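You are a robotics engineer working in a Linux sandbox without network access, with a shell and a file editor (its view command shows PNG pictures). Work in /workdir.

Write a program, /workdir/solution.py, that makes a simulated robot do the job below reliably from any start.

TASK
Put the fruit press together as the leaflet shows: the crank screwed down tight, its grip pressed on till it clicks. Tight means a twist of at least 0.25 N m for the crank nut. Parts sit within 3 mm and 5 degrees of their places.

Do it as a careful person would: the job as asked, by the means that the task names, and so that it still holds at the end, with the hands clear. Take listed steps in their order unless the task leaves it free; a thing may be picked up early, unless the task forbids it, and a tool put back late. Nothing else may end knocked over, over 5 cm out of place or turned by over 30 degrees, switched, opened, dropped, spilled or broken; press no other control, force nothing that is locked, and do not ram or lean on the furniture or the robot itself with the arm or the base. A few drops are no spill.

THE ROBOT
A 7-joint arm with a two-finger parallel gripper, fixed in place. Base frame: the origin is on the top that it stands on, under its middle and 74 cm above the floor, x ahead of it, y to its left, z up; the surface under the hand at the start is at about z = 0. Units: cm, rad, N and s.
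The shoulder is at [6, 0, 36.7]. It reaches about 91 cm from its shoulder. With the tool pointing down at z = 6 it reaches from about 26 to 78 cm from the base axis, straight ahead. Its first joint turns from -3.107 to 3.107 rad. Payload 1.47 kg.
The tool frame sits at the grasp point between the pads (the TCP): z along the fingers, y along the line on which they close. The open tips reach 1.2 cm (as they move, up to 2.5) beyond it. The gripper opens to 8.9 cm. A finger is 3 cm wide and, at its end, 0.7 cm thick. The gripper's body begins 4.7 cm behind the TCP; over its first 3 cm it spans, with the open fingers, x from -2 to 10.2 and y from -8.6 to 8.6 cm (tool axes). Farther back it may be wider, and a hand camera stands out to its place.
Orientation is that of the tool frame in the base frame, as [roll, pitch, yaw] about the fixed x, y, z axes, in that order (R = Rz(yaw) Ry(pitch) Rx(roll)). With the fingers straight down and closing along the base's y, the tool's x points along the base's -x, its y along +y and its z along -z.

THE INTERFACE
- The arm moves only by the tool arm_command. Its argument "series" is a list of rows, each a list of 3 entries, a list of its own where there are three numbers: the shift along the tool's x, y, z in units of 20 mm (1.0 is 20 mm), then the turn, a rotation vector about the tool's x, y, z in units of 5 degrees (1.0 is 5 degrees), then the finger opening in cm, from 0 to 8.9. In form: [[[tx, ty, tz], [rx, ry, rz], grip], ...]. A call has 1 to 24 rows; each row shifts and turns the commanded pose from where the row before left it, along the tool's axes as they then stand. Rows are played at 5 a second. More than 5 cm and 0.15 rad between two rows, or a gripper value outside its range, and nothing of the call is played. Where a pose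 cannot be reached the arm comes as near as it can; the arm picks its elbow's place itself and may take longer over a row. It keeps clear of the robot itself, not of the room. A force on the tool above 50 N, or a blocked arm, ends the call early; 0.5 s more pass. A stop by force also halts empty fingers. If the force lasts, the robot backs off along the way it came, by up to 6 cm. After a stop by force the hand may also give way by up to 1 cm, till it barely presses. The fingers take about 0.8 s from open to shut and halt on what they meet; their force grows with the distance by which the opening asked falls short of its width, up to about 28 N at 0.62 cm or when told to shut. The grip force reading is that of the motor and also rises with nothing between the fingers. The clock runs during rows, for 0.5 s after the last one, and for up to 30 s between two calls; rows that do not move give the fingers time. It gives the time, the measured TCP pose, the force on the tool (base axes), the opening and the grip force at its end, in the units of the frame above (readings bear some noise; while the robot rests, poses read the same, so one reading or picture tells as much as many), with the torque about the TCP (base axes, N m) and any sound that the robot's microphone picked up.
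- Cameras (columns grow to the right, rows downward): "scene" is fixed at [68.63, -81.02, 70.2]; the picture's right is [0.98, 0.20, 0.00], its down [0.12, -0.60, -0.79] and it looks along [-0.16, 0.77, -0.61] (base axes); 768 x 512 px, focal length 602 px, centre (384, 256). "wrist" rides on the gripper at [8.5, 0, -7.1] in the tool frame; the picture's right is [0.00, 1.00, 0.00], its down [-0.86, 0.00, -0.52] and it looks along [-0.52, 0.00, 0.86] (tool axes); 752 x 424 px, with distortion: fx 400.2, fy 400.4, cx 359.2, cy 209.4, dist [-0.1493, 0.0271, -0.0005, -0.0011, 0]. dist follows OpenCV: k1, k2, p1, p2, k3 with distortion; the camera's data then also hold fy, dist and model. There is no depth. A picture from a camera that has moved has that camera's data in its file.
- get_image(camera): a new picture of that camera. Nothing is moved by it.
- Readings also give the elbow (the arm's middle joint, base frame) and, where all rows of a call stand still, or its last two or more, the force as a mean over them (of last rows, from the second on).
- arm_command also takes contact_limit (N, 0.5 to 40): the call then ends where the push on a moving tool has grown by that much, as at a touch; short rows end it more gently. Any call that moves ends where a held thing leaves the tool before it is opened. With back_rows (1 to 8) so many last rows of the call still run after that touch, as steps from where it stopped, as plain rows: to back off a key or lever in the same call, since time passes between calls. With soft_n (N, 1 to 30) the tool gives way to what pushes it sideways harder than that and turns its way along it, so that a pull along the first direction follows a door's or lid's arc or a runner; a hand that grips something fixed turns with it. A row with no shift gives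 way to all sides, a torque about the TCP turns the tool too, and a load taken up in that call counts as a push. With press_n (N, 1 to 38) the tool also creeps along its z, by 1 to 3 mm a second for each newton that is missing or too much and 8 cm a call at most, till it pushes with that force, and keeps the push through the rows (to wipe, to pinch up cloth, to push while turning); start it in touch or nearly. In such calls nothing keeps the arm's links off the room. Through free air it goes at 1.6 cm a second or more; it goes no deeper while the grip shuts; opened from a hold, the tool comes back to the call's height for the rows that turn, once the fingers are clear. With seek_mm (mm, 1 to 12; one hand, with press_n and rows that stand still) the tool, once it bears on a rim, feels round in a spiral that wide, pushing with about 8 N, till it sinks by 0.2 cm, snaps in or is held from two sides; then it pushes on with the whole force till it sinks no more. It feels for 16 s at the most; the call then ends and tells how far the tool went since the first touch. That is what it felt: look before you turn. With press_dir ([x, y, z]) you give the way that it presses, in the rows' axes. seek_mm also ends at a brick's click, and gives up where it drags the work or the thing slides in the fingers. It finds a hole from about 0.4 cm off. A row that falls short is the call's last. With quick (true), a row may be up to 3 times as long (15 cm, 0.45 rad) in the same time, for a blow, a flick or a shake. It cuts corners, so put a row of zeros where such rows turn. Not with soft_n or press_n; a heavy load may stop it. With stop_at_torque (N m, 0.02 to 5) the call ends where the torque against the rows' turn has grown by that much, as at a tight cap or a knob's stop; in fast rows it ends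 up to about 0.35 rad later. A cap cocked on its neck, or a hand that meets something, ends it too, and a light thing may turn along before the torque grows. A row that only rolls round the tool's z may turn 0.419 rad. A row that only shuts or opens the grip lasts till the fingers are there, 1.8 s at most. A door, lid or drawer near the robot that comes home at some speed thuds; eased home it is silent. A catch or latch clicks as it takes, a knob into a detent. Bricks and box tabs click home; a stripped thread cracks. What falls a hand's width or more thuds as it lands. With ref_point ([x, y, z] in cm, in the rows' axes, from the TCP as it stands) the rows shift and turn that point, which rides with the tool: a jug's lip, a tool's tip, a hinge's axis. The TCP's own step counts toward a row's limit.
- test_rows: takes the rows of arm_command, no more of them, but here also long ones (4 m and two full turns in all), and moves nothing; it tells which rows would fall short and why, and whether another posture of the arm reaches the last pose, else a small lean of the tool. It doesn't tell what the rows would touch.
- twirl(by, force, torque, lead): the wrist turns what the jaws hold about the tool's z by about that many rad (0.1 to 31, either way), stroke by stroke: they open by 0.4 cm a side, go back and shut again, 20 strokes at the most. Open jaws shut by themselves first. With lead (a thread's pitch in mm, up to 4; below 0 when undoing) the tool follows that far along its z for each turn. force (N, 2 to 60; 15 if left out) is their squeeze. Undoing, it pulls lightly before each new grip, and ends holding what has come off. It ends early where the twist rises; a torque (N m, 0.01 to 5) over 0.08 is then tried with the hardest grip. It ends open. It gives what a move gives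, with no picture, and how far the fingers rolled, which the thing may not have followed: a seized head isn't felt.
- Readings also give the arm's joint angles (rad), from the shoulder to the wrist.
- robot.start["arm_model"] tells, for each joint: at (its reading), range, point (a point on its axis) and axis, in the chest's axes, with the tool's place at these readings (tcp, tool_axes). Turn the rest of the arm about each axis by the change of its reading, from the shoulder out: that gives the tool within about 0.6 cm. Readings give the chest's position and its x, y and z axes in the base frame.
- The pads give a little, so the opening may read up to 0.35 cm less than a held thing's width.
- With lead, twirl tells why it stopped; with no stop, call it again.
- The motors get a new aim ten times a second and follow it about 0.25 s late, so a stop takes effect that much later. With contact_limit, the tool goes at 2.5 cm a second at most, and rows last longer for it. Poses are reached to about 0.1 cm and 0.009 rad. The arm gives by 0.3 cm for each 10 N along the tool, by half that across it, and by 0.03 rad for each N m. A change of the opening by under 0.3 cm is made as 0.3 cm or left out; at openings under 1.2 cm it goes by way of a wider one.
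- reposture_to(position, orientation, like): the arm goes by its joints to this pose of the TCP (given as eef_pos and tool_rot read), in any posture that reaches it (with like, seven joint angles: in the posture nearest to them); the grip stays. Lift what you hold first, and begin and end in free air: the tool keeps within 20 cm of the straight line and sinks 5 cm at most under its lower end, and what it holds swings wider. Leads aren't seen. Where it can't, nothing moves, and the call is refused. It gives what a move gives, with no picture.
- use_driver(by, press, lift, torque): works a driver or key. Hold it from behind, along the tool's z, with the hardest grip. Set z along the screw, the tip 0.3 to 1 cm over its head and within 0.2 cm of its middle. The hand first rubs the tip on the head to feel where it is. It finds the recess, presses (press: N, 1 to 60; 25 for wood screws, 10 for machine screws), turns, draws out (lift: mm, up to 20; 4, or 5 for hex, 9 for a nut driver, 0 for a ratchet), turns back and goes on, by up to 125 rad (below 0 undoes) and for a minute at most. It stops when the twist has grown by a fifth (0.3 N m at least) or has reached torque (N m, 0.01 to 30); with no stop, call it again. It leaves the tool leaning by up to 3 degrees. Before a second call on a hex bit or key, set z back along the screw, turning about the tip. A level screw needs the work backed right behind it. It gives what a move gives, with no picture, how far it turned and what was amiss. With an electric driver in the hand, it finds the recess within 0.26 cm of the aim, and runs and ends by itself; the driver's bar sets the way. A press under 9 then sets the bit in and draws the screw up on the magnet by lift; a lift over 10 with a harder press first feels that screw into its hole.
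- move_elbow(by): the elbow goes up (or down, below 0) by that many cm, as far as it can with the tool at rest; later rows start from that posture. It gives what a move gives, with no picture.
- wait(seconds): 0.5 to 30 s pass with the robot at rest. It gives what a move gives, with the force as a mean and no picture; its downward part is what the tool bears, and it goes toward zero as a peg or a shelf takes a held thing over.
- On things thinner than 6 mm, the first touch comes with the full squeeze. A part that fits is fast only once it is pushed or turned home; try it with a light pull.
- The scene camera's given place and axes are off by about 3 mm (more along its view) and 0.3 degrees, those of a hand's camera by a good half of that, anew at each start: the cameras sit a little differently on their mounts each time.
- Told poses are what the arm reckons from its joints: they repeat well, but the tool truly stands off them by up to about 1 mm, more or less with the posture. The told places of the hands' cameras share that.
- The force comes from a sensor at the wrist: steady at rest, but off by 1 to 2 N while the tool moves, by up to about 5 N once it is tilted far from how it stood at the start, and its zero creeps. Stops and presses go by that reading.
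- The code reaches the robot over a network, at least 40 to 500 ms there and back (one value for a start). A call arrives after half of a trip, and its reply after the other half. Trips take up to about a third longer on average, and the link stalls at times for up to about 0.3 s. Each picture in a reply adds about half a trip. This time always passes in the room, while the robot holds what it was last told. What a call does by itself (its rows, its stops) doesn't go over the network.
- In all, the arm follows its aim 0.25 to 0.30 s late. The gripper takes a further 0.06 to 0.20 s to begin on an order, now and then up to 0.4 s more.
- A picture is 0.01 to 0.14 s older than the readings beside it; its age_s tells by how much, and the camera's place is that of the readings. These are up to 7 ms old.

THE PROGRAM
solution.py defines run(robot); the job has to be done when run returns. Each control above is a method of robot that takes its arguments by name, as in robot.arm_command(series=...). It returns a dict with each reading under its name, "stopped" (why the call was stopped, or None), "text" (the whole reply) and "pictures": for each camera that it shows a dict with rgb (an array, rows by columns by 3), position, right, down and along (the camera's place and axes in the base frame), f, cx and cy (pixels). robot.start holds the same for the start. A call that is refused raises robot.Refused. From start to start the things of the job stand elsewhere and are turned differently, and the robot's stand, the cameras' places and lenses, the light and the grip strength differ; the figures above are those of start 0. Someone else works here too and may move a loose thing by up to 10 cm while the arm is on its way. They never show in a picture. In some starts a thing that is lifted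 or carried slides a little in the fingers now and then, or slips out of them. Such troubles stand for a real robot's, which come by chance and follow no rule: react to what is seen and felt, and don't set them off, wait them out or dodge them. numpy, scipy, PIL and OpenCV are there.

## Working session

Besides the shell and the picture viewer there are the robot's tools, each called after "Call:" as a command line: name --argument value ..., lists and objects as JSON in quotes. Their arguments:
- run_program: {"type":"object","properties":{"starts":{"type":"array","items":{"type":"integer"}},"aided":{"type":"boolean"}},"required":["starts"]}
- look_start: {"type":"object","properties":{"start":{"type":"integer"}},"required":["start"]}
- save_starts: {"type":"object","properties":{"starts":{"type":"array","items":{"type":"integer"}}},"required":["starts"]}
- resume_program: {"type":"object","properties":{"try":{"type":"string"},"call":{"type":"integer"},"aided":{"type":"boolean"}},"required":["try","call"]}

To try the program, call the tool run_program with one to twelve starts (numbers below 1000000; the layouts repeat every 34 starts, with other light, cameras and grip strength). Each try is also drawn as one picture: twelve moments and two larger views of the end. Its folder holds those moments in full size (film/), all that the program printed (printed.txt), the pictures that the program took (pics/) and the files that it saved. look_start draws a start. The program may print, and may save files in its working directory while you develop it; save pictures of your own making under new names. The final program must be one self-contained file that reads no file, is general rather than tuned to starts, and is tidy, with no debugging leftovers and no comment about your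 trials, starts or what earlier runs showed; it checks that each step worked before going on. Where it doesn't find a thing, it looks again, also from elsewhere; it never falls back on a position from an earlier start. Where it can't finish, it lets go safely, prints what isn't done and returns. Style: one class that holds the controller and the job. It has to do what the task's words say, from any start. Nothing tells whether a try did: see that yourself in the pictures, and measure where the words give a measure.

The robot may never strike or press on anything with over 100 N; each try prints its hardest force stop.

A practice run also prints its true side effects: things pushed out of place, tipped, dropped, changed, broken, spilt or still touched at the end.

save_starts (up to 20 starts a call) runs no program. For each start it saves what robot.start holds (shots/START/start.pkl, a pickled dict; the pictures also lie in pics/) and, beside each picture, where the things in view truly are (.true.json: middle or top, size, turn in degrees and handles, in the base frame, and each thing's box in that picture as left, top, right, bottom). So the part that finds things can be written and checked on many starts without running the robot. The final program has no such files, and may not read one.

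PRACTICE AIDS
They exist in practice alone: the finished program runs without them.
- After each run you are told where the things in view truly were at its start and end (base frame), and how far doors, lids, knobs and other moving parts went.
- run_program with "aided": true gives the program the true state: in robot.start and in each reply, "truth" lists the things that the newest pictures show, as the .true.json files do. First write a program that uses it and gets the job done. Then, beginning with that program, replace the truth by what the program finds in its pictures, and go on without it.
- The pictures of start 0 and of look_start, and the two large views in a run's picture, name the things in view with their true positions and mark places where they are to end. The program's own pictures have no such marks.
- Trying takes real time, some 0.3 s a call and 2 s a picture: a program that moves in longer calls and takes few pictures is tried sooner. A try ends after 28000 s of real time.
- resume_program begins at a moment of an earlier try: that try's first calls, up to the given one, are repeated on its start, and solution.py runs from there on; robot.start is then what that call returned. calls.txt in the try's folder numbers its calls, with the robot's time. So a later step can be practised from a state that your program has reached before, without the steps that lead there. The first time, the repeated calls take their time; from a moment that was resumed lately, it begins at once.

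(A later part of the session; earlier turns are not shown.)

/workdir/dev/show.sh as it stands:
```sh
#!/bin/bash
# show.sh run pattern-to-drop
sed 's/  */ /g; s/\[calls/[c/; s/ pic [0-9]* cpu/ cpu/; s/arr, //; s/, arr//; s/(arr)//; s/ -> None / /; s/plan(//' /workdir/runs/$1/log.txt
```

```bash
cd /workdir && cat src/72_crank.py src/80_build.py src/99_run.py dev/spy.py dev/all.py dev/sum.sh dev/odd.sh
```

```text
    # The crank

    def swing_about(self, place, angle, rise):
        """Turns the hand about an upright line."""
        shares = np.linspace(0, 1, 9)[1:]
        return self.play(shifted(pose(place) @ turned(angle * shares) @ pose(-place) @ self.aim, rise * shares[:, None] * Z))

    def start_thread(self, seat, feel):
        """Sets the held nut on the spindle's top and turns it. Tells whether it then resists a light pull."""
        in_hand = self.held.in_hand
        self.line(self.hold_at(shifted(seat, 0.6 * Z)), 0.5)
        before = self.aim
        self.swing_about(seat[:3, 3], STARTING_TURN, 0)
        self.rest()
        free, turn = self.force, difference(self.aim, before)[5]
        self.sink(seat, -0.5, 3.0, 0.08)
        if feel:
            self.rest(seek_mm=4, **self.downward(5))
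        self.swing_about((self.aim @ in_hand)[:3, 3], -turn, 0 if feel else -0.1)
        self.shift((0.5 if feel else 0.38) * Z, 0.1)
        self.rest()
        caught = self.holding() and free[2] - self.force[2] > 4.5
        if caught:
            self.shift(-0.028 * (free[2] - self.force[2]) * Z)
        return caught and self.holding()

    def put_nut(self, seats, mouth):
        for attempt in range(4):
            visit = self.bring_over(self.pan @ seats, 0.8)
            if visit and self.start_thread(visit.seat, attempt > 0):
                nut = self.let_go(visit.opening)
                self.accept(nut, visit.frame)
                if self.measure_crank(nut, self.look(self.on_press(22), 24, 2)):
                    return True
                self.give_up(nut)
                break
        return False

    def measure_crank(self, nut, views):
        """Measures how far the nut is turned and how high it stands. Tells whether it is seen on the spindle."""
        part, screens = PARTS["nut"], screens_of(thing for thing in self.built if thing.kind not in ("nut", "grip"))
        frames = pose(self.on_press(nut.frame[2, 3])) @ around(120)
        hold = stiffness(np.array([0.1, 0.1, 0.2 if len(views) > 1 else 0.03]), np.array([0.003, 0.003, 0.3]))
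        frames = [nut.frame, *frames[np.argsort(-edge_merit(part.shape, frames, views, None, 0.25))[:4]]]
        frames = [fit(part.shape, frame, views, None, (10, 8, 6, 4, 3, 2, 2), (frame, hold), screens) for frame in frames]
        scores = [np.average(found, weights=share + 1e-6)
                  for share, found in (support(part.shape, frame, views, None, screens, 2.5).T for frame in frames)]
        if not views or max(scores) < 0.55:
            return False
        nut.frame = frames[np.argmax(scores)]
        if self.part("grip"):
            self.part("grip").frame = nut.frame @ GRIP_SEAT
        return True

    def over_hub(self, nut, rise):
        """The tool pose, a rise over the one at which the fingers stand on either side of the nut's hub."""
        return pose(nut.frame[:3, 3] + (0.6 + tip_reach(CRANK_OPENING) + rise) * Z,
                    spin(np.arctan2(nut.frame[1, 0], nut.frame[0, 0]), 2) @ spin(np.pi, 0))

    def hover_over_crank(self, nut):
        self.get_clear()
        self.fingers(CRANK_OPENING)
        tools = self.over_hub(nut, 9) @ around(4)
        return any(self.go(tool) for tool in tools[np.argsort(unhandiness(tools))])

    def straddle(self, nut):
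        """Winds the wrist back and lowers the fingers on either side of the hub. Tells whether they got down."""
        over = self.over_hub(nut, 2.8)
        turn = np.arctan2(*(self.aim[:3, :3].T @ over[:3, 0])[[1, 0]])
        least = JOINT_LOW[6] + 0.3 - self.joints[6]
        self.roll(least + (turn - least) % np.pi, 0.35)
        over = over if over[:3, 0] @ self.aim[:3, 0] > 0 else over @ turned(np.pi)
        return self.line(over, 1.0) and self.creep(shifted(over, -2.8 * Z), 4.0, 0.35) < 0.4

    def push_round(self, nut):
        """Pushes the crank round with loose fingers, as far as the wrist goes. Tells whether it met resistance."""
        before = self.joints[6]
        met = not self.roll(JOINT_HIGH[6] - 0.15 - before, 0.09, stop_at_torque=0.07)
        turn = max(self.joints[6] - before - CRANK_PLAY, 0)
        nut.frame = shifted(nut.frame, -PITCH * turn / (2 * np.pi) * Z) @ turned(-turn)
        self.roll(-0.25, 0.1)
        return met

    def tighten(self, nut):
        """Grips the hub and turns it by small steps. Tells whether the twist rose to tight."""
        self.rest()
        free, before, twists = self.moment[2], self.joints[6], np.zeros(1)
        self.fingers(CRANK_OPENING - 1.5)
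        while len(twists) < (45 if twists[-1] > 0.1 else 16) and twists[-1] < TIGHT and (twists > 0.7 * TIGHT).sum() < 16:
            self.play([self.aim @ turned(0.03)] * 3)
            twists = np.append(twists, self.moment[2] - free)
        nut.frame = nut.frame @ turned(before - self.joints[6])
        self.fingers(CRANK_OPENING)
        return twists[-1] > 0.7 * TIGHT

    def screw_down(self, met=False):
        """Runs the nut down the spindle and tightens it. Tells whether it is tight and is seen down on the washer."""
        nut, in_place = self.part("nut"), self.hover_over_crank(self.part("nut"))
        for _ in range(30):
            if not (in_place and self.measure_crank(nut, [self.snap()]) and self.straddle(nut)):
                self.find_press()
                in_place = self.measure_crank(nut, self.look(self.on_press(21), 22, 2)) and self.hover_over_crank(nut)
                continue
            tight, met = (self.tighten(nut), False) if met else (False, self.push_round(nut))
            in_place = self.shift(2.8 * Z, 0.7, contact_limit=6)
            if tight:
                return (self.measure_crank(nut, self.look(self.on_press(21), 22, 2))
                        and abs(nut.frame[2, 3] - self.on_press(NUT_SEAT)[2]) < 0.25)
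        return False

    def fit_nut(self):
        return (self.part("nut") or self.fit_part("nut", pose(SPINDLE_TOP * Z) @ around(24), 0.0, self.put_nut)) and self.screw_down()

    def put_grip(self, seats):
        """Stands the held grip on the crank's pin. It dabs about for the pin, since rubbing would turn the crank."""
        mouth = PIN_TOP - CRANK_BAR[2][1]
        visit = self.bring_over(seats, mouth + 0.8)
        for offset in DABS if visit else []:
            seat = shifted(visit.seat, offset)
            if self.holding():
                self.line(self.hold_at(shifted(seat, (mouth + 0.3) * Z)), 0.5)
            if not self.sink(seat, mouth - 0.8, 3.5, 0.08):
                break
            if self.height_over(seat) < mouth - 0.4:
                if self.sink(seat, 0.1, 4.0, 0.12):
                    self.let_go(visit.opening)
                break
            self.shift(0.35 * Z)

    def fit_grip(self):
        """Puts the grip on the crank's pin and presses it home. Tells whether it clicked and is seen in its seat."""
        nut, self.clicked = self.part("nut"), False
        for _ in range(16):
            self.measure_crank(nut, self.look(apply(nut.frame, (PIN + 3 * Z)[None])[0], 21, 2))
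            seats, grips = nut.frame @ GRIP_SEAT @ around(24), self.choose("grip")
            offset = grips[0].frame[:3, 3] - seats[0, :3, 3] if grips else None
            if grips and norm(offset[:2]) < 0.45 and abs(offset[2]) < 1.9:
                if self.clicked and self.sits(grips[0], seats[0]):
                    return self.accept(grips[0], seats[0])
                self.press_on(grips[0], apply(grips[0].frame, GRIP_HEIGHT * Z[None])[0], 38)
            elif self.fetch(grips, seats):
                self.put_grip(seats)
            self.put_aside()
        return False

    # The whole job

    def steps(self):
        return [("finding the press", self.find_workplace),
                ("finding the parts", self.survey),
                ("the first four staves", lambda: self.fit_staves(PAN_SLOTS[:4])),
                ("the other four staves", lambda: self.fit_staves(PAN_SLOTS)),
                ("the ring", self.fit_ring),
                ("the plunger", lambda: self.fit_round_part("plunger", PAN_FLOOR, SPINDLE_TOP)),
                ("the spacer", lambda: self.fit_round_part("spacer", SPACER_SEAT, SPINDLE_TOP)),
                ("the washer", lambda: self.fit_round_part("washer", WASHER_SEAT, SPINDLE_TOP)),
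                ("the crank nut", self.fit_nut),
                ("the grip", self.fit_grip),
                ("checking that the crank is still tight", lambda: self.screw_down(met=True)),
                ("the last look over all parts", self.review)]

    def attempt(self, step):
        """Runs a step, and runs it again if a call in it is refused or a calculation breaks down."""
        for _ in range(4):
            try:
                self.put_aside()
                return step()
            except (self.robot.Refused, ArithmeticError, LookupError, ValueError, AttributeError, TypeError) as error:
                print("Starting the step again after:", repr(error))
                self.aim = self.tool
        return False

    def build(self):
        """Does the steps in their order, up to the first that fails, and leaves the hand empty and clear."""
        steps = self.steps()
        while steps and self.attempt(steps[0][1]):
            steps.pop(0)
        self.attempt(self.step_back)
        print("Not done: " + ", ".join(name for name, _ in steps) if steps else "The press is put together.")

    def step_back(self):
        if self.board is not None:
            self.get_clear()
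            self.shift(min(max(40 - self.tool[2, 3], 0), 8) * Z, contact_limit=10)

def run(robot):
    PressBuilder(robot).build()
import pickle,time,os,functools
np.set_printoptions(precision=2,suppress=True,linewidth=200)
_print=print; _log=open('log.txt','w',buffering=1)
def log(*a): _print(*a,file=_log)
class Spy:
    def __init__(s,r): s.r=r; s.start=r.start; s.Refused=r.Refused; s.n=0; s.truth=None; s.pics=0; s.clock=0; s.joints=np.array(r.start['joint angles'])
    def __getattr__(s,n):
        f=getattr(s.r,n)
        def g(**k):
            s.n+=1
            try: out=f(**k)
            except s.r.Refused as e: s.n-=1; log("   REFUSED" if n!='reposture_to' else '   refused',s.n,n,str(e)[:22],s.joints,k.get('like') and np.array(k['like'])); raise
            s.clock=out.get('clock',s.clock); s.joints=np.array(out.get('joint angles',s.joints))
            if out.get('truth'): s.truth=out['truth']
            if n=='get_image': s.pics+=1
            if out.get('stopped') or 'out of reach' in out.get('text','') or 'heard' in out.get('text','') or 'press_n' in k or 'soft_n' in k or n=='twirl' or 'sound' in out.get('text','').lower():
                extra=[l[:110] for l in out['text'].split('\n') if not l.startswith(('clock','eef_pos','tool_rot','wrist_force','moment','gripper_width','grasp_force','joint','elbow','chest','mean force','stopped','truth','stops so far','joints allow'))]
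                if not('contact_limit' in k and 'changed by as much' in str(out.get('stopped'))) or extra: log('   call',s.n,n,{a:b for a,b in k.items() if a in('contact_limit','press_n','soft_n','seek_mm','stop_at_torque','by')},'F',np.array(out['wrist_force']),'M',np.array(out['moment']),'w',out['gripper_width'],'|',str(out.get('stopped'))[:90],'|',extra[:3])
            if n=='reposture_to':
                d=np.abs(np.array(out['joint angles'])-k['like']).max()
                if d>.3 and abs(k['like'][1])>.1: log('   posture off',s.n,np.array(k['like']),np.array(out['joint angles']))
            return out
        return g
def brief(x,b):
    if isinstance(x,Record):
        if hasattr(x,'pick'): return 'plan(%s g%d w%.1f c%.1f tilt %.0f/%.0f open %.1f/%.1f)'%(x.thing.kind,x.grasp,PARTS[x.thing.kind].widths[x.grasp],x.cost,angle_between(x.pick.tool[:3,2],-Z)/DEG,angle_between(x.put.tool[:3,2],-Z)/DEG,x.pick.opening,x.put.opening)
        if hasattr(x,'kind') and hasattr(x,'frame'): return '%s%s t%.0f q%.2f'%(x.kind,apply(inverse(b.board),middle(x)[None])[0],angle_between(x.frame[:3,2],Z)/DEG,getattr(x,'quality',0))
        if hasattr(x,'shift'): return 'touch(%s tilt %.0f shift %s)'%('PUSH' if getattr(x,'pushing',0) else '',angle_between(x.tool[:3,2],-Z)/DEG,x.shift@b.board[:3,:3])
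        if hasattr(x,'back'): return 'visit(tilt %.0f open %.1f)'%(angle_between(x.tool[:3,2],-Z)/DEG,x.opening)
        return 'rec'
    if isinstance(x,np.ndarray): return str(x) if x.size<7 else 'arr'
    if isinstance(x,(list,tuple)): return '[%d]'%len(x)
    return '%.2f'%x if isinstance(x,float) else str(x)
_depth=[0]
def trace(name,after=None):
    f=getattr(PressBuilder,name)
    @functools.wraps(f)
    def g(b,*a,**k):
        t=time.process_time(); n=b.robot.n; old=b.held and b.held.in_hand; _depth[0]+=1
        try: out=f(b,*a,**k)
        finally: _depth[0]-=1
        log(' '*_depth[0]+'%s(%s) -> %s [calls %d-%d pic %d cpu %.0f]'%(name,', '.join(brief(x,b) for x in a),brief(out,b),n+1,b.robot.n,b.robot.pics,time.process_time()-t),after(b,old) if after else '')
        return out
    setattr(PressBuilder,name,g)
def held_info(b,old):
    if b.held is None: return 'nothing held'
    d=difference(b.held.in_hand,old) if old is not None else np.zeros(6)
    return 'q%.2f w%.2f moved %s %s'%(getattr(b.held,'quality',0),b.width,d[:3],d[3:]/DEG)
def where(b,old):
    if b.held is None: return ''
    f=inverse(b.board)@b.tool@b.held.in_hand
    return 'at %s F %s'%(f[:3,3],b.force)
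def stock(b,old): return '' if not hasattr(b,'_stock') else b._stock
def save_state(b,tag):
    pickle.dump({k:v for k,v in b.__dict__.items() if k!='robot'},open('state_%s_%d.pkl'%(tag,b.robot.n),'wb'))
def load_state(robot,path):
    import glob
    b=PressBuilder.__new__(PressBuilder); b.__dict__.update(pickle.load(open(glob.glob(path)[0],'rb'))); b.robot=Spy(robot)
    if not hasattr(b,'pan'):
        b.pan=b.board; b.last_seen={}; b.furnish()
        for t in b.loose+b.built: t.tries=0
    for t in b.loose+b.built: t.sure=getattr(t,'sure',True)
    b.unseen=getattr(b,'unseen',{}); b.slides=getattr(b,'slides',0); b.furnish(); b.clicked=getattr(b,'clicked',False); b.note(robot.start); b.aim=b.tool
    return b
def forces(b,old): return 'F %s M %s q7 %.2f'%(b.force,b.moment,b.joints[6])
for _n in ('take','plan_transfer','bring_over','let_go','set_down','lay_down','inspect','search','fit_part','put_aside','sight','close_on','slide','plan_slide','push','draw','touch','press_on','find_press','review','start_thread','confirm','push_round','tighten','screw_down','put_grip'): trace(_n)
trace('measure_held',held_info); trace('sink',where); trace('insert',where); trace('give_way',where)
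_seen=PressBuilder.seen_in
def seen_in(b,thing,seat,views):
    o=_seen(b,thing,seat,views); d=difference(inverse(seat)@thing.frame,np.eye(4)); log(' '*_depth[0],'seen_in',o,len(views),d[:3],d[3:]/DEG,'q%.2f'%thing.quality); return o
PressBuilder.seen_in=seen_in
_fp=PressBuilder.fit_press
def fit_press(b,*a):
    o=_fp(b,*a); log(' '*_depth[0],'press',(inverse(b.board)@o[0])[:3,3]-(inverse(b.board)@b.pan)[:3,3],'share %.2f found %.2f'%o[1:]); return o
PressBuilder.fit_press=fit_press
_mc=PressBuilder.measure_crank
def measure_crank(b,nut,views):
    o=_mc(b,nut,views); f=inverse(b.pan)@nut.frame; log(' '*_depth[0],'crank',o,len(views),f[:3,3],'yaw %.0f'%(np.arctan2(f[1,0],f[0,0])/DEG),'call',b.robot.n); return o
PressBuilder.measure_crank=measure_crank
_travel=PressBuilder.travel
def travel(b,*a):
    o=_travel(b,*a)
    if not o: log(' '*_depth[0],'TRAVEL FAILED',b.robot.n,b.joints,a[0],b.stopped[:50])
    return o
PressBuilder.travel=travel
_creep=PressBuilder.creep
def creep(b,goal,*a,**k):
    o=_creep(b,goal,*a,**k)
    if o>0 and b.held is None and b.opening>0: log(' '*_depth[0],'creep stop left %.2f at'%o,(inverse(b.board)@b.tool)[:3,3],'call',b.robot.n,b.force,b.stopped[:150])
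    return o
PressBuilder.creep=creep
import traceback,warnings
warnings.showwarning=lambda m,c,f,l,*a,**k: log('WARNING',m,l)
_attempt=PressBuilder.attempt
def attempt(b,step):
    b.step=getattr(b,'step',-1)+1; save_state(b,'s%d'%b.step); log('=== STEP',b.step,'call',b.robot.n,'clock',b.robot.clock)
    def logged():
        try: return step()
        except Exception: log('CRASH',traceback.format_exc()); raise
    return _attempt(b,logged)
PressBuilder.attempt=attempt
_choose=PressBuilder.choose
def choose(b,kind,*a):
    save_state(b,'c_'+kind); return _choose(b,kind,*a)
PressBuilder.choose=choose
def finish(b):
    b.build(); save_state(b,'end'); log('END',b.robot.n,b.robot.clock,[t.kind for t in b.built])
def run(robot): finish(PressBuilder(Spy(robot)))
def go_on(robot,path):
    b=load_state(robot,'/workdir/runs/'+path); k=b.step-(1 if '/state_s' in path else 0); first=b.step; b.step-=1
    steps=PressBuilder.steps; PressBuilder.steps=lambda s: steps(s)[first:]
    finish(b)
#!/bin/bash
# sum.sh run-number : one block per start
for d in /workdir/runs/$1_*; do n=$(basename $d); l=$d/log.txt
echo "$n $(grep -h '^Not done\|put together' $d/printed.txt | cut -c1-60) | $(grep '^END' $l | cut -d'[' -f1) steps@$(grep '=== STEP' $l | awk '{printf "%s ",$5}')| lost $(grep -c 'left the tool' $l) thud $(grep -c thud $l) search $(grep -c '^ *search' $l) slide $(grep -c '^ *slide' $l) takeF $(grep -c '^ *take.*False' $l) insF $(grep -c '^ *insert.*False' $l) confF $(grep -c '^ *confirm.*False' $l) seek $(grep -c seek_mm $l) setdown $(grep -c '^ *set_down' $l) laydown $(grep -c '^ *lay_down' $l) findpress $(grep -c '^ *find_press' $l) trav $(grep -c 'TRAVEL FAILED' $l) crash $(grep -c '^CRASH' $l) warn $(grep -c '^WARNING' $l)"
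done
#!/bin/bash
# odd.sh run [from to] : the log without the routine lines
/workdir/dev/show.sh $1 | awk -v a=${2:-0} -v b=${3:-99999} '{ if (match($0,/\[c [0-9]+/)) c=substr($0,RSTART+3,RLENGTH-3)+0; if (c>=a && c<=b) print }' | grep -v "^ *refused\|^ *sink\|^ *press \[\|measure_held.*True\|^ *close_on.*True\|^ *sight.*-> \[\|^ *let_go\|^ *put_aside\|^ *bring_over.*visit\|^ *seen_in True\|^ *confirm.*True\|^ *insert.*True\|^ *crank True\|^ *push_round.*False\|^ *plan_transfer.*-> \|^ *inspect\|call.*press_n.*None | \[\]\|^ *touch.*-> \[" | sed 's/ cpu [0-9]*//; s/<bound.*>>//; s/; the commanded pose.*|/ |/' | cut -c1-${W:-170}
```

Call:
run_program --starts '[4,7,9,10,12,13,14,17]'

```text
start 4: the program ran to its end; ended at 2407 s after 1132 calls; force stops 0; side effects: none; picture: runs/037_start4/film.png
truly, at the start (base frame, cm): oak stave middle [45.4, 4.5, 3.5], turned -35.0 degrees; oak stave middle [39.6, 9.8, 1.9], turned 157.0 degrees; oak stave middle [47.8, 0.6, 1.9], turned 173.0 degrees; oak stave middle [53.4, -10.4, 0.5], turned 54.0 degrees; oak stave middle [24.8, -11.1, 1.9], turned -81.0 degrees; oak stave middle [34.4, -9.7, 3.6], turned 116.0 degrees; oak stave middle [31.5, 10.8, 1.9], turned 101.0 degrees; oak stave middle [46.4, -32.1, 1.9], turned 162.0 degrees; slotted ring middle [17.7, -53.5, 2.0], turned -105.0 degrees; pressing plunger middle [42.4, -66.0, 7.0], turned -70.0 degrees; spacer block middle [22.1, -68.4, 2.9], turned -121.0 degrees; thrust washer middle [22.2, -15.6, 1.8], turned 122.0 degrees; crank nut middle [41.9, -53.0, 2.7], turned 172.0 degrees; crank grip middle [14.1, -13.6, 2.1], turned -179.0 degrees
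truly, at the end (base frame, cm): oak stave middle [33.9, -33.9, 10.2], turned -135.0 degrees; oak stave middle [24.5, -30.1, 10.2], turned 90.0 degrees; oak stave middle [26.1, -33.9, 10.2], turned 135.0 degrees; oak stave middle [26.1, -26.2, 10.2], turned -135.0 degrees; oak stave middle [35.5, -30.1, 10.2], turned 90.0 degrees; oak stave middle [33.9, -26.2, 10.2], turned -45.0 degrees; oak stave middle [30.0, -24.6, 10.2], turned 0.0 degrees; oak stave middle [30.0, -35.5, 10.2], turned -180.0 degrees; slotted ring middle [30.0, -30.1, 14.5], turned -135.0 degrees; pressing plunger middle [30.1, -30.1, 10.4], turned 15.0 degrees; spacer block middle [29.9, -30.0, 17.5], turned -148.0 degrees; thrust washer middle [30.0, -29.9, 19.4], turned -98.0 degrees; crank nut middle [30.0, -31.9, 22.0], turned -91.0 degrees; crank grip middle [29.9, -36.2, 24.4], turned 65.0 degrees; press pan middle [28.7, -30.0, 11.1], turned -90.0 degrees; fruit press board middle [32.5, -30.0, 1.6], turned -90.0 degrees
The press is put together.

start 7: the program ran to its end; ended at 1360 s after 771 calls; force stops 0; side effects: none; picture: runs/037_start7/film.png
truly, at the start (base frame, cm): oak stave middle [26.0, 25.9, 3.3], turned -15.0 degrees; oak stave middle [32.4, 24.0, 1.9], turned -128.0 degrees; oak stave middle [36.8, 16.9, 1.9], turned 55.0 degrees; oak stave middle [37.4, 33.6, 1.2], turned 46.0 degrees; oak stave middle [29.0, 41.2, 5.3], turned 105.0 degrees; oak stave middle [20.0, 35.2, 1.9], turned 133.0 degrees; oak stave middle [21.1, 18.7, 1.9], turned 69.0 degrees; oak stave middle [58.5, 8.4, 1.9], turned -142.0 degrees; slotted ring middle [47.3, -24.7, 1.9], turned 81.0 degrees; pressing plunger middle [76.6, -23.7, 7.0], turned -27.0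 degrees; spacer block middle [59.6, -32.4, 2.9], turned -53.0 degrees; thrust washer middle [24.9, 13.6, 1.8], turned 90.0 degrees; crank nut middle [61.6, -5.5, 2.7], turned 82.0 degrees; crank grip middle [23.9, 3.4, 2.6], turned -107.0 degrees; press pan middle [41.5, -0.9, 11.1], turned -45.0 degrees; fruit press board middle [44.2, 1.8, 1.6], turned -45.0 degrees
truly, at the end (base frame, cm): oak stave middle [46.3, -3.9, 10.2], turned -135.0 degrees; oak stave middle [47.2, 9.7, 1.9], turned -128.0 degrees; oak stave middle [37.0, 0.0, 10.2], turned 90.0 degrees; oak stave middle [38.6, -3.9, 10.2], turned 137.0 degrees; oak stave middle [42.5, 5.5, 10.2], turned -180.0 degrees; oak stave middle [47.9, 0.0, 10.2], turned 90.0 degrees; oak stave middle [38.6, 3.9, 10.2], turned 45.0 degrees; oak stave middle [46.3, 3.9, 10.2], turned -45.0 degrees; slotted ring middle [47.2, -24.7, 1.9], turned 81.0 degrees; pressing plunger middle [76.6, -23.7, 7.0], turned -27.0 degrees; spacer block middle [59.6, -32.4, 2.9], turned -53.0 degrees; thrust washer middle [24.9, 13.6, 1.8], turned 90.0 degrees; crank nut middle [61.6, -5.5, 2.7], turned 82.0 degrees; crank grip middle [23.9, 3.4, 2.6], turned -107.0 degrees; press pan middle [41.5, -0.9, 11.1], turned -45.0 degrees; fruit press board middle [44.2, 1.8, 1.6], turned -45.0 degrees
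Not done: the other four staves, the ring, the plunger, the spacer, the washer, the crank nut, the grip, checking that the crank is still tight, the last look over all parts

start 9: the program ran to its end; ended at 1873 s after 1021 calls; force stops 0; side effects: none; picture: runs/037_start9/film.png
truly, at the start (base frame, cm): oak stave middle [38.8, 6.7, 2.9], turned -7.0 degrees; oak stave middle [39.2, -4.4, 6.7], turned 30.0 degrees; oak stave middle [47.8, -1.4, 1.9], turned -171.0 degrees; oak stave middle [39.3, 4.6, 1.9], turned -14.0 degrees; oak stave middle [41.4, 8.9, 3.9], turned -69.0 degrees; oak stave middle [29.5, -1.2, 2.8], turned -7.0 degrees; oak stave middle [28.0, -6.6, 1.9], turned 156.0 degrees; oak stave middle [46.8, -28.2, 1.9], turned -142.0 degrees; slotted ring middle [19.1, -51.3, 2.0], turned -99.0 degrees; pressing plunger middle [31.3, -76.2, 6.3], turned 39.0 degrees; spacer block middle [20.2, -64.2, 2.9], turned 83.0 degrees; thrust washer middle [15.3, -8.5, 1.2], turned 100.0 degrees; crank nut middle [37.7, -61.9, 2.7], turned -169.0 degrees; crank grip middle [20.7, -5.3, 2.6], turned 104.0 degrees; press pan middle [28.7, -30.0, 11.1], turned -90.0 degrees; fruit press board middle [32.5, -30.0, 1.6], turned -90.0 degrees
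truly, at the end (base frame, cm): oak stave middle [30.0, -24.5, 10.2], turned 180.0 degrees; oak stave middle [33.8, -26.1, 10.2], turned -45.0 degrees; oak stave middle [26.0, -33.9, 10.2], turned -45.0 degrees; oak stave middle [24.5, -30.0, 10.2], turned 90.0 degrees; oak stave middle [35.4, -30.0, 10.2], turned -90.0 degrees; oak stave middle [29.9, -35.5, 10.2], turned -179.0 degrees; oak stave middle [33.8, -33.9, 10.2], turned 45.0 degrees; oak stave middle [26.1, -26.1, 10.2], turned 45.0 degrees; slotted ring middle [30.0, -30.0, 14.5], turned -45.0 degrees; pressing plunger middle [29.9, -30.1, 10.4], turned 152.0 degrees; spacer block middle [29.9, -30.0, 17.5], turned 143.0 degrees; thrust washer middle [29.9, -30.0, 19.4], turned 171.0 degrees; crank nut middle [29.0, -28.3, 22.0], turned 120.0 degrees; crank grip middle [26.9, -24.6, 24.4], turned 92.0 degrees; press pan middle [28.7, -30.0, 11.1], turned -90.0 degrees; fruit press board middle [32.5, -30.0, 1.6], turned -90.0 degrees
The press is put together.

start 10: the program ran to its end; ended at 2161 s after 1233 calls; force stops 0; side effects: none; picture: runs/037_start10/film.png
truly, at the start (base frame, cm): oak stave middle [57.6, -47.7, 2.5], turned 22.0 degrees; oak stave middle [70.4, -49.5, 1.3], turned -90.0 degrees; oak stave middle [58.9, -38.2, 6.7], turned 126.0 degrees; oak stave middle [64.9, -38.0, 6.7], turned -21.0 degrees; oak stave middle [79.8, -38.8, 1.9], turned -103.0 degrees; oak stave middle [76.8, -42.4, 3.6], turned 0.0 degrees; oak stave middle [57.9, -24.8, 1.9], turned 155.0 degrees; oak stave middle [53.3, -45.4, 1.9], turned 12.0 degrees; slotted ring middle [19.4, -20.5, 2.0], turned 73.0 degrees; pressing plunger middle [2.3, -35.6, 7.0], turned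 -152.0 degrees; spacer block middle [5.9, -22.8, 2.9], turned -139.0 degrees; thrust washer middle [62.6, -22.3, 1.8], turned -38.0 degrees; crank nut middle [17.2, -37.7, 2.7], turned 2.0 degrees; crank grip middle [60.8, -13.1, 1.2], turned 105.0 degrees; press pan middle [40.0, -28.7, 11.1], turned -180.0 degrees; fruit press board middle [40.0, -32.5, 1.6], turned -180.0 degrees
truly, at the end (base frame, cm): oak stave middle [40.0, -35.5, 10.2], turned 0.0 degrees; oak stave middle [45.5, -30.0, 10.2], turned -90.0 degrees; oak stave middle [36.1, -33.9, 10.2], turned -45.0 degrees; oak stave middle [34.5, -29.9, 10.2], turned -90.0 degrees; oak stave middle [40.0, -24.5, 10.2], turned 0.0 degrees; oak stave middle [43.9, -26.1, 10.2], turned 135.0 degrees; oak stave middle [43.9, -33.9, 10.2], turned -135.0 degrees; oak stave middle [36.1, -26.1, 10.2], turned 45.0 degrees; slotted ring middle [40.0, -29.9, 14.5], turned -135.0 degrees; pressing plunger middle [40.0, -29.9, 10.4], turned 122.0 degrees; spacer block middle [39.9, -30.0, 17.5], turned -177.0 degrees; thrust washer middle [39.9, -30.0, 19.4], turned -98.0 degrees; crank nut middle [40.2, -31.9, 22.0], turned -83.0 degrees; crank grip middle [40.8, -36.2, 24.4], turned 163.0 degrees; press pan middle [40.0, -28.7, 11.1], turned 180.0 degrees; fruit press board middle [40.0, -32.5, 1.6], turned -180.0 degrees
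The press is put together.

start 12: the program ran to its end; ended at 1842 s after 1036 calls; force stops 0; side effects: none; picture: runs/037_start12/film.png
truly, at the start (base frame, cm): oak stave middle [27.2, 19.3, 2.7], turned 44.0 degrees; oak stave middle [27.2, 23.4, 1.9], turned -49.0 degrees; oak stave middle [31.4, 27.0, 3.1], turned 30.0 degrees; oak stave middle [3.8, 26.4, 1.9], turned 24.0 degrees; oak stave middle [12.8, 32.5, 3.1], turned 66.0 degrees; oak stave middle [18.1, 37.2, 3.6], turned 117.0 degrees; oak stave middle [18.8, 33.8, 1.9], turned 105.0 degrees; oak stave middle [39.7, 38.2, 1.9], turned 35.0 degrees; slotted ring middle [66.9, 18.6, 2.0], turned -85.0 degrees; pressing plunger middle [82.6, 35.8, 7.0], turned -3.0 degrees; spacer block middle [85.2, 19.7, 2.9], turned -63.0 degrees; thrust washer middle [22.8, 12.3, 1.8], turned 53.0 degrees; crank nut middle [59.9, 41.6, 2.7], turned -173.0 degrees; crank grip middle [29.0, 8.8, 2.1], turned -141.0 degrees; press pan middle [45.0, 23.7, 11.1], turned 0.0 degrees
truly, at the end (base frame, cm): oak stave middle [39.5, 25.1, 10.2], turned -90.0 degrees; oak stave middle [44.9, 19.5, 10.2], turned 0.0 degrees; oak stave middle [45.0, 30.5, 10.2], turned 179.0 degrees; oak stave middle [41.1, 21.2, 10.2], turned -45.0 degrees; oak stave middle [50.5, 25.0, 10.2], turned -90.0 degrees; oak stave middle [41.1, 28.9, 10.2], turned -135.0 degrees; oak stave middle [48.8, 21.1, 10.2], turned 45.0 degrees; oak stave middle [48.9, 28.9, 10.2], turned -45.0 degrees; slotted ring middle [44.9, 25.1, 14.5], turned -90.0 degrees; pressing plunger middle [45.1, 25.0, 10.4], turned 15.0 degrees; spacer block middle [45.0, 25.1, 17.5], turned 16.0 degrees; thrust washer middle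 [45.0, 25.1, 19.4], turned -130.0 degrees; crank nut middle [46.9, 24.9, 22.0], turned -4.0 degrees; crank grip middle [51.2, 24.6, 24.4], turned 50.0 degrees; press pan middle [45.0, 23.7, 11.1], turned 0.0 degrees; fruit press board middle [45.0, 27.5, 1.6], turned 0.0 degrees
The press is put together.

start 13: the program ran to its end; ended at 2254 s after 1130 calls; force stops 0; side effects: none; picture: runs/037_start13/film.png
truly, at the start (base frame, cm): oak stave middle [46.9, 5.0, 1.9], turned 180.0 degrees; oak stave middle [37.6, -12.2, 2.6], turned -8.0 degrees; oak stave middle [27.1, -10.2, 2.9], turned -45.0 degrees; oak stave middle [43.9, 11.4, 3.1], turned -108.0 degrees; oak stave middle [40.0, 3.4, 1.9], turned 175.0 degrees; oak stave middle [28.3, -11.3, 1.9], turned 20.0 degrees; oak stave middle [35.9, -17.2, 1.9], turned 121.0 degrees; oak stave middle [51.6, -12.7, 5.3], turned 57.0 degrees; slotted ring middle [26.2, -52.9, 2.0], turned -136.0 degrees; pressing plunger middle [35.8, -74.8, 6.5], turned -42.0 degrees; spacer block middle [20.6, -69.5, 2.9], turned -50.0 degrees; thrust washer middle [17.3, -8.0, 1.8], turned 145.0 degrees; crank nut middle [45.9, -44.1, 2.7], turned 100.0 degrees; crank grip middle [26.2, 0.2, 2.6], turned 119.0 degrees
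truly, at the end (base frame, cm): oak stave middle [24.5, -29.9, 10.2], turned -90.0 degrees; oak stave middle [26.1, -33.8, 10.2], turned -45.0 degrees; oak stave middle [35.5, -30.0, 10.2], turned -90.0 degrees; oak stave middle [33.9, -33.8, 10.2], turned -135.0 degrees; oak stave middle [30.1, -24.5, 10.2], turned 180.0 degrees; oak stave middle [30.0, -35.4, 10.2], turned 0.0 degrees; oak stave middle [26.1, -26.1, 10.2], turned 45.0 degrees; oak stave middle [33.9, -26.1, 10.2], turned 135.0 degrees; slotted ring middle [30.1, -30.0, 14.5], turned -90.0 degrees; pressing plunger middle [30.1, -30.0, 10.4], turned -94.0 degrees; spacer block middle [30.1, -29.9, 17.5], turned 16.0 degrees; thrust washer middle [30.1, -29.9, 19.4], turned -162.0 degrees; crank nut middle [29.6, -31.8, 22.0], turned -104.0 degrees; crank grip middle [28.5, -36.0, 24.4], turned 53.0 degrees; press pan middle [28.7, -30.0, 11.1], turned -90.0 degrees; fruit press board middle [32.5, -30.0, 1.6], turned -90.0 degrees
The press is put together.

start 14: the program ran to its end; ended at 1816 s after 1038 calls; force stops 0; side effects: none; picture: runs/037_start14/film.png
truly, at the start (base frame, cm): oak stave middle [36.8, 10.9, 6.7], turned -104.0 degrees; oak stave middle [35.7, 25.5, 1.9], turned -104.0 degrees; oak stave middle [34.9, -8.2, 3.0], turned 30.0 degrees; oak stave middle [37.3, -7.7, 1.9], turned 131.0 degrees; oak stave middle [26.8, 6.8, 1.9], turned -168.0 degrees; oak stave middle [32.0, -0.3, 2.6], turned -3.0 degrees; oak stave middle [33.6, 11.0, 3.3], turned 160.0 degrees; oak stave middle [62.2, -4.6, 1.9], turned -5.0 degrees; slotted ring middle [55.5, -37.2, 2.0], turned 131.0 degrees; pressing plunger middle [78.2, -28.8, 7.0], turned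 165.0 degrees; spacer block middle [66.9, -49.2, 2.9], turned 90.0 degrees; thrust washer middle [25.7, -10.3, 1.4], turned -72.0 degrees; crank nut middle [72.9, -19.6, 2.7], turned 57.0 degrees; crank grip middle [30.0, -19.5, 1.2], turned -131.0 degrees; press pan middle [48.6, -15.1, 11.1], turned -45.0 degrees; fruit press board middle [51.3, -12.4, 1.6], turned -45.0 degrees
truly, at the end (base frame, cm): oak stave middle [49.4, -8.7, 10.2], turned 0.0 degrees; oak stave middle [49.4, -19.6, 10.2], turned 180.0 degrees; oak stave middle [54.9, -14.2, 10.2], turned -90.0 degrees; oak stave middle [45.6, -18.0, 10.2], turned -45.0 degrees; oak stave middle [43.9, -14.1, 10.2], turned -90.0 degrees; oak stave middle [53.3, -18.0, 10.2], turned -135.0 degrees; oak stave middle [53.4, -10.3, 10.2], turned 135.0 degrees; oak stave middle [45.6, -10.3, 10.2], turned -135.0 degrees; slotted ring middle [49.4, -14.1, 14.5], turned 135.0 degrees; pressing plunger middle [49.5, -14.2, 10.4], turned 163.0 degrees; spacer block middle [49.5, -14.2, 17.5], turned 60.0 degrees; thrust washer middle [49.4, -14.1, 19.4], turned -55.0 degrees; crank nut middle [47.7, -13.4, 22.0], turned 157.0 degrees; crank grip middle [43.8, -11.7, 24.4], turned -43.0 degrees; press pan middle [48.5, -15.1, 11.1], turned -45.0 degrees; fruit press board middle [51.3, -12.4, 1.6], turned -45.0 degrees
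The press is put together.

start 17: the program ran to its end; ended at 2007 s after 1093 calls; force stops 0; side effects: none; picture: runs/037_start17/film.png
truly, at the start (base frame, cm): oak stave middle [56.9, -0.1, 0.5], turned -68.0 degrees; oak stave middle [28.3, 8.8, 2.9], turned 170.0 degrees; oak stave middle [30.7, 21.4, 1.9], turned -29.0 degrees; oak stave middle [49.9, 8.8, 1.5], turned -157.0 degrees; oak stave middle [28.5, 6.8, 1.9], turned 178.0 degrees; oak stave middle [39.7, 26.0, 0.5], turned 93.0 degrees; oak stave middle [38.7, 17.9, 1.9], turned -19.0 degrees; oak stave middle [51.8, -24.6, 5.3], turned 22.0 degrees; slotted ring middle [22.8, -41.1, 2.0], turned -36.0 degrees; pressing plunger middle [40.7, -37.3, 7.0], turned -111.0 degrees; spacer block middle [21.6, -55.7, 2.9], turned -96.0 degrees; thrust washer middle [17.6, 2.2, 1.8], turned -106.0 degrees; crank nut middle [29.3, -65.9, 1.3], turned 162.0 degrees; crank grip middle [23.5, -5.0, 2.6], turned -111.0 degrees; press pan middle [28.7, -20.0, 11.1], turned -90.0 degrees; fruit press board middle [32.5, -20.0, 1.6], turned -90.0 degrees
truly, at the end (base frame, cm): oak stave middle [26.1, -16.1, 10.2], turned -135.0 degrees; oak stave middle [30.0, -25.5, 10.2], turned 180.0 degrees; oak stave middle [35.5, -20.1, 10.2], turned -90.0 degrees; oak stave middle [33.9, -23.9, 10.2], turned -135.0 degrees; oak stave middle [24.5, -20.0, 10.2], turned 90.0 degrees; oak stave middle [30.0, -14.6, 10.2], turned 180.0 degrees; oak stave middle [26.1, -23.9, 10.2], turned -45.0 degrees; oak stave middle [33.9, -16.1, 10.2], turned 135.0 degrees; slotted ring middle [30.1, -20.1, 14.5], turned -45.0 degrees; pressing plunger middle [30.0, -20.0, 10.4], turned 150.0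 degrees; spacer block middle [29.9, -20.0, 17.5], turned -55.0 degrees; thrust washer middle [29.9, -20.1, 19.4], turned 126.0 degrees; crank nut middle [30.9, -21.7, 22.0], turned -62.0 degrees; crank grip middle [32.9, -25.5, 24.4], turned 87.0 degrees; press pan middle [28.7, -20.0, 11.1], turned -90.0 degrees; fruit press board middle [32.5, -20.0, 1.6], turned -90.0 degrees
The press is put together.
```

```bash
cd /workdir && dev/sum.sh 037; grep -l "leant\|blocked" runs/037_*/log.txt; dev/odd.sh 037_start7 | tail -120
```

```text
037_start10 The press is put together. | END 1216 2160.6  steps@0 33 69 254 556 620 768 817 851 1034 1163 1204 1215 | lost 2 thud 1 search 1 slide 8 takeF 2 insF 0 confF 0 seek 1 setdown 3 laydown 1 findpress 0 trav 6 crash 0 warn 0
037_start12 The press is put together. | END 1029 1842.0  steps@0 31 62 278 504 536 575 608 646 828 972 1016 1028 | lost 1 thud 0 search 1 slide 3 takeF 2 insF 0 confF 0 seek 4 setdown 1 laydown 0 findpress 0 trav 0 crash 0 warn 0
037_start13 The press is put together. | END 1119 2253.9  steps@0 35 68 282 643 703 737 769 809 987 1069 1107 1118 | lost 3 thud 1 search 2 slide 6 takeF 1 insF 0 confF 0 seek 3 setdown 1 laydown 0 findpress 0 trav 4 crash 0 warn 0
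037_start14 The press is put together. | END 1029 1816.2  steps@0 28 62 288 541 572 605 639 673 868 977 1018 1028 | lost 1 thud 0 search 0 slide 1 takeF 2 insF 0 confF 0 seek 1 setdown 2 laydown 0 findpress 0 trav 1 crash 0 warn 0
037_start17 The press is put together. | END 1085 2006.4  steps@0 32 67 241 574 606 647 678 722 909 1004 1073 1084 | lost 2 thud 1 search 2 slide 1 takeF 3 insF 2 confF 0 seek 7 setdown 1 laydown 0 findpress 0 trav 3 crash 0 warn 0
037_start4 The press is put together. | END 1121 2406.5  steps@0 34 73 232 555 589 622 654 691 888 1085 1109 1120 | lost 0 thud 0 search 0 slide 10 takeF 0 insF 0 confF 0 seek 1 setdown 1 laydown 0 findpress 0 trav 2 crash 0 warn 0
037_start7 Not done: the other four staves, the ring, the plunger, the  | END 768 1359.7  steps@0 35 71 238 767 | lost 1 thud 0 search 1 slide 29 takeF 3 insF 0 confF 0 seek 5 setdown 1 laydown 0 findpress 0 trav 0 crash 0 warn 0
037_start9 The press is put together. | END 1017 1872.7  steps@0 34 68 250 552 583 618 649 695 884 969 1005 1016 | lost 1 thud 0 search 1 slide 3 takeF 1 insF 0 confF 0 seek 5 setdown 1 laydown 0 findpress 0 trav 2 crash 0 warn 0
 take(stave g83 w3.3 c4.5 tilt 40/50 open 5.5/5.5)) -> True [c 196-207] 
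 call 220 arm_command {'seek_mm': 4, 'press_n': 6} F [-0.5 0.1 0.8] M [-0.04 -0.01 -0.02] w 3.33 | stopped in row 3: it sank and bears again, or is held from two sides | 
fit_part(stave, 1.50) -> True [c 172-223] 
review() -> True [c 224-238] 
=== STEP 3 call 238 clock 460.7
 plan_transfer(stave[-15.89 8.01 1.91] t90 q0.90) [c 251-250] 
 plan_transfer(stave[-24.03 9.84 1.93] t90 q0.85) [c 251-250] 
 take(stave g57 w3.3 c4.7 tilt 30/60 open 5.5/5.5)) -> True [c 251-266] 
 set_down(1.50) -> True [c 267-282] 
 call 302 arm_command {} F [-0.5 0. -0.2] M [-0.02 -0.04 -0.04] w 0.0 | stopped in row 4: the held thing left the tool | []
 measure_held() -> False [c 305-304] nothing held
 take(stave g128 w1.0 c1.3 tilt 20/20 open 3.2/3.2)) -> False [c 293-304] 
 search(stave) [c 305-317] 
 take(stave g161 w1.0 c3.1 tilt 60/28 open 3.2/3.2)) -> True [c 334-347] 
fit_part(stave, 1.50) -> True [c 239-363] 
 plan_transfer(stave[-24.02 9.87 1.93] t90 q0.87) [c 371-370] 
 plan_transfer(stave[-24.02 9.87 1.93] t90 q0.87) [c 371-370] 
 plan_transfer(stave[-24.02 9.87 1.93] t90 q0.87) [c 371-370] 
 plan_slide(stave[-24.02 9.87 1.93] t90 q0.87) -> touch( tilt 0 shift [13. 0. 0.]) [c 371-370] 
 draw(touch( tilt 0 shift [13. 0. 0.])) -> [ 9.25 -9.12 -0.02] [c 371-380] 
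 slide(stave[-11.03 9.93 1.93] t90 q0.87) -> True [c 371-381] 
 sight(stave[-11.25 9.96 1.94] t90 q0.89) [c 399-399] 
 take(stave g82 w3.3 c4.0 tilt 40/50 open 5.5/5.5)) -> False [c 392-399] 
 take(stave g88 w3.3 c6.5 tilt 46/50 open 4.1/5.5)) -> True [c 408-418] 
 call 436 arm_command {'seek_mm': 4, 'press_n': 6} F [-0.4 0.2 0.4] M [ 0.06 -0.06 -0.03] w 3.33 | stopped in row 3: it sank and bears again, or is held from two sides | 
fit_part(stave, 1.50) -> True [c 364-439] 
 take(stave g60 w3.3 c3.9 tilt 29/60 open 5.5/5.5)) -> True [c 449-460] 
 call 474 arm_command {'seek_mm': 4, 'press_n': 6} F [-0.3 0.4 0.8] M [-0.02 -0.06 0. ] w 3.28 | stopped in row 3: it sank and bears again, or is held from two sides | ['
 give_way([-0.1 0. 0. ], [0.04 0.03 0. ]) [c 476-478] at [-5.58 -0.11 10.37] F [-0.8 -0.1 0.7]
fit_part(stave, 1.50) -> True [c 440-482] 
 plan_transfer(stave[-3.48 10.23 1.92] t89 q0.91) [c 497-496] 
 plan_transfer(stave[-3.48 10.23 1.92] t89 q0.91) [c 497-496] 
 plan_transfer(stave[-3.48 10.23 1.92] t89 q0.91) [c 497-496] 
 slide(stave[-3.48 10.23 1.92] t89 q0.91) -> False [c 497-496] 
 plan_transfer(stave[-3.43 10.21 1.86] t90 q0.89) [c 503-502] 
 plan_transfer(stave[-3.43 10.21 1.86] t90 q0.89) [c 503-502] 
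 plan_transfer(stave[-3.43 10.21 1.86] t90 q0.89) [c 503-502] 
 slide(stave[-3.43 10.21 1.86] t90 q0.89) -> False [c 503-502] 
 slide(stave[-3.45 10.25 1.95] t90 q0.89) -> False [c 513-512] 
 plan_transfer(stave[-3.45 10.24 1.92] t90 q0.90) [c 523-522] 
 plan_transfer(stave[-3.45 10.24 1.92] t90 q0.90) [c 523-522] 
 plan_transfer(stave[-3.45 10.24 1.92] t90 q0.90) [c 523-522] 
 slide(stave[-3.45 10.24 1.92] t90 q0.90) -> False [c 523-522] 
 plan_transfer(stave[-3.43 10.25 1.93] t90 q0.84) [c 531-530] 
 plan_transfer(stave[-3.43 10.25 1.93] t90 q0.84) [c 531-530] 
 plan_transfer(stave[-3.43 10.25 1.93] t90 q0.84) [c 531-530] 
 slide(stave[-3.43 10.25 1.93] t90 q0.84) -> False [c 531-530] 
 slide(stave[-3.42 10.25 1.95] t90 q0.84) -> False [c 543-542] 
 plan_transfer(stave[-3.43 10.24 1.94] t90 q0.87) [c 555-554] 
 plan_transfer(stave[-3.43 10.24 1.94] t90 q0.87) [c 555-554] 
 plan_transfer(stave[-3.43 10.24 1.94] t90 q0.87) [c 555-554] 
 slide(stave[-3.43 10.24 1.94] t90 q0.87) -> False [c 555-554] 
 plan_transfer(stave[-3.45 10.26 1.92] t90 q0.93) [c 564-563] 
 plan_transfer(stave[-3.45 10.26 1.92] t90 q0.93) [c 564-563] 
 plan_transfer(stave[-3.45 10.26 1.92] t90 q0.93) [c 564-563] 
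 slide(stave[-3.45 10.26 1.92] t90 q0.93) -> False [c 564-563] 
 slide(stave[-3.44 10.22 1.91] t90 q0.91) -> False [c 574-573] 
 plan_transfer(stave[-3.46 10.25 1.89] t90 q0.88) [c 583-582] 
 plan_transfer(stave[-3.46 10.25 1.89] t90 q0.88) [c 583-582] 
 plan_transfer(stave[-3.46 10.25 1.89] t90 q0.88) [c 583-582] 
 slide(stave[-3.46 10.25 1.89] t90 q0.88) -> False [c 583-582] 
 plan_transfer(stave[-3.46 10.25 1.89] t90 q0.92) [c 592-591] 
 plan_transfer(stave[-3.46 10.25 1.89] t90 q0.92) [c 592-591] 
 plan_transfer(stave[-3.46 10.25 1.89] t90 q0.92) [c 592-591] 
 slide(stave[-3.46 10.25 1.89] t90 q0.92) -> False [c 592-591] 
 slide(stave[-3.46 10.22 1.84] t90 q0.91) -> False [c 602-601] 
 plan_transfer(stave[-3.46 10.22 1.85] t90 q0.87) [c 611-610] 
 plan_transfer(stave[-3.46 10.22 1.85] t90 q0.87) [c 611-610] 
 plan_transfer(stave[-3.46 10.22 1.85] t90 q0.87) [c 611-610] 
 slide(stave[-3.46 10.22 1.85] t90 q0.87) -> False [c 611-610] 
 plan_transfer(stave[-3.42 10.23 1.91] t90 q0.86) [c 620-619] 
 plan_transfer(stave[-3.42 10.23 1.91] t90 q0.86) [c 620-619] 
 plan_transfer(stave[-3.42 10.23 1.91] t90 q0.86) [c 620-619] 
 slide(stave[-3.42 10.23 1.91] t90 q0.86) -> False [c 620-619] 
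fit_part(stave, 1.50) -> False [c 483-619] 
review() -> True [c 620-629] 
 slide(stave[-3.45 10.22 1.9 ] t90 q0.88) -> False [c 642-641] 
 plan_transfer(stave[-3.45 10.25 1.95] t90 q0.88) [c 651-650] 
 plan_transfer(stave[-3.45 10.25 1.95] t90 q0.88) [c 651-650] 
 plan_transfer(stave[-3.45 10.25 1.95] t90 q0.88) [c 651-650] 
 slide(stave[-3.45 10.25 1.95] t90 q0.88) -> False [c 651-650] 
 plan_transfer(stave[-3.44 10.23 1.93] t90 q0.90) [c 661-660] 
 plan_transfer(stave[-3.44 10.23 1.93] t90 q0.90) [c 661-660] 
 plan_transfer(stave[-3.44 10.23 1.93] t90 q0.90) [c 661-660] 
 slide(stave[-3.44 10.23 1.93] t90 q0.90) -> False [c 661-660] 
 slide(stave[-3.46 10.25 1.92] t90 q0.94) -> False [c 670-669] 
 plan_transfer(stave[-3.42 10.23 1.94] t90 q0.85) [c 680-679] 
 plan_transfer(stave[-3.42 10.23 1.94] t90 q0.85) [c 680-679] 
 plan_transfer(stave[-3.42 10.23 1.94] t90 q0.85) [c 680-679] 
 slide(stave[-3.42 10.23 1.94] t90 q0.85) -> False [c 680-679] 
 plan_transfer(stave[-3.46 10.22 1.86] t90 q0.89) [c 689-688] 
 plan_transfer(stave[-3.46 10.22 1.86] t90 q0.89) [c 689-688] 
 plan_transfer(stave[-3.46 10.22 1.86] t90 q0.89) [c 689-688] 
 slide(stave[-3.46 10.22 1.86] t90 q0.89) -> False [c 689-688] 
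 slide(stave[-3.44 10.24 1.95] t90 q0.86) -> False [c 699-698] 
 plan_transfer(stave[-3.42 10.23 1.96] t90 q0.87) [c 711-710] 
 plan_transfer(stave[-3.42 10.23 1.96] t90 q0.87) [c 711-710] 
 plan_transfer(stave[-3.42 10.23 1.96] t90 q0.87) [c 711-710] 
 slide(stave[-3.42 10.23 1.96] t90 q0.87) -> False [c 711-710] 
 plan_transfer(stave[-3.43 10.25 1.93] t90 q0.89) [c 720-719] 
 plan_transfer(stave[-3.43 10.25 1.93] t90 q0.89) [c 720-719] 
 plan_transfer(stave[-3.43 10.25 1.93] t90 q0.89) [c 720-719] 
 slide(stave[-3.43 10.25 1.93] t90 q0.89) -> False [c 720-719] 
 slide(stave[-3.45 10.23 1.91] t90 q0.84) -> False [c 729-728] 
 plan_transfer(stave[-3.45 10.24 1.9 ] t90 q0.87) [c 738-737] 
 plan_transfer(stave[-3.45 10.24 1.9 ] t90 q0.87) [c 738-737] 
 plan_transfer(stave[-3.45 10.24 1.9 ] t90 q0.87) [c 738-737] 
 slide(stave[-3.45 10.24 1.9 ] t90 q0.87) -> False [c 738-737] 
 plan_transfer(stave[-3.41 10.24 1.95] t90 q0.93) [c 748-747] 
 plan_transfer(stave[-3.41 10.24 1.95] t90 q0.93) [c 748-747] 
 plan_transfer(stave[-3.41 10.24 1.95] t90 q0.93) [c 748-747] 
 slide(stave[-3.41 10.24 1.95] t90 q0.93) -> False [c 748-747] 
 slide(stave[-3.46 10.24 1.95] t90 q0.87) -> False [c 757-756] 
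 plan_transfer(stave[-3.4 10.26 1.94] t90 q0.84) [c 768-767] 
 plan_transfer(stave[-3.4 10.26 1.94] t90 q0.84) [c 768-767] 
 plan_transfer(stave[-3.4 10.26 1.94] t90 q0.84) [c 768-767] 
 slide(stave[-3.4 10.26 1.94] t90 q0.84) -> False [c 768-767] 
fit_part(stave, 1.50) -> False [c 630-767] 
=== STEP 4 call 767 clock 1354.4
END 768 1359.7 ['stave', 'stave', 'stave', 'stave', 'stave', 'stave', 'stave']
```

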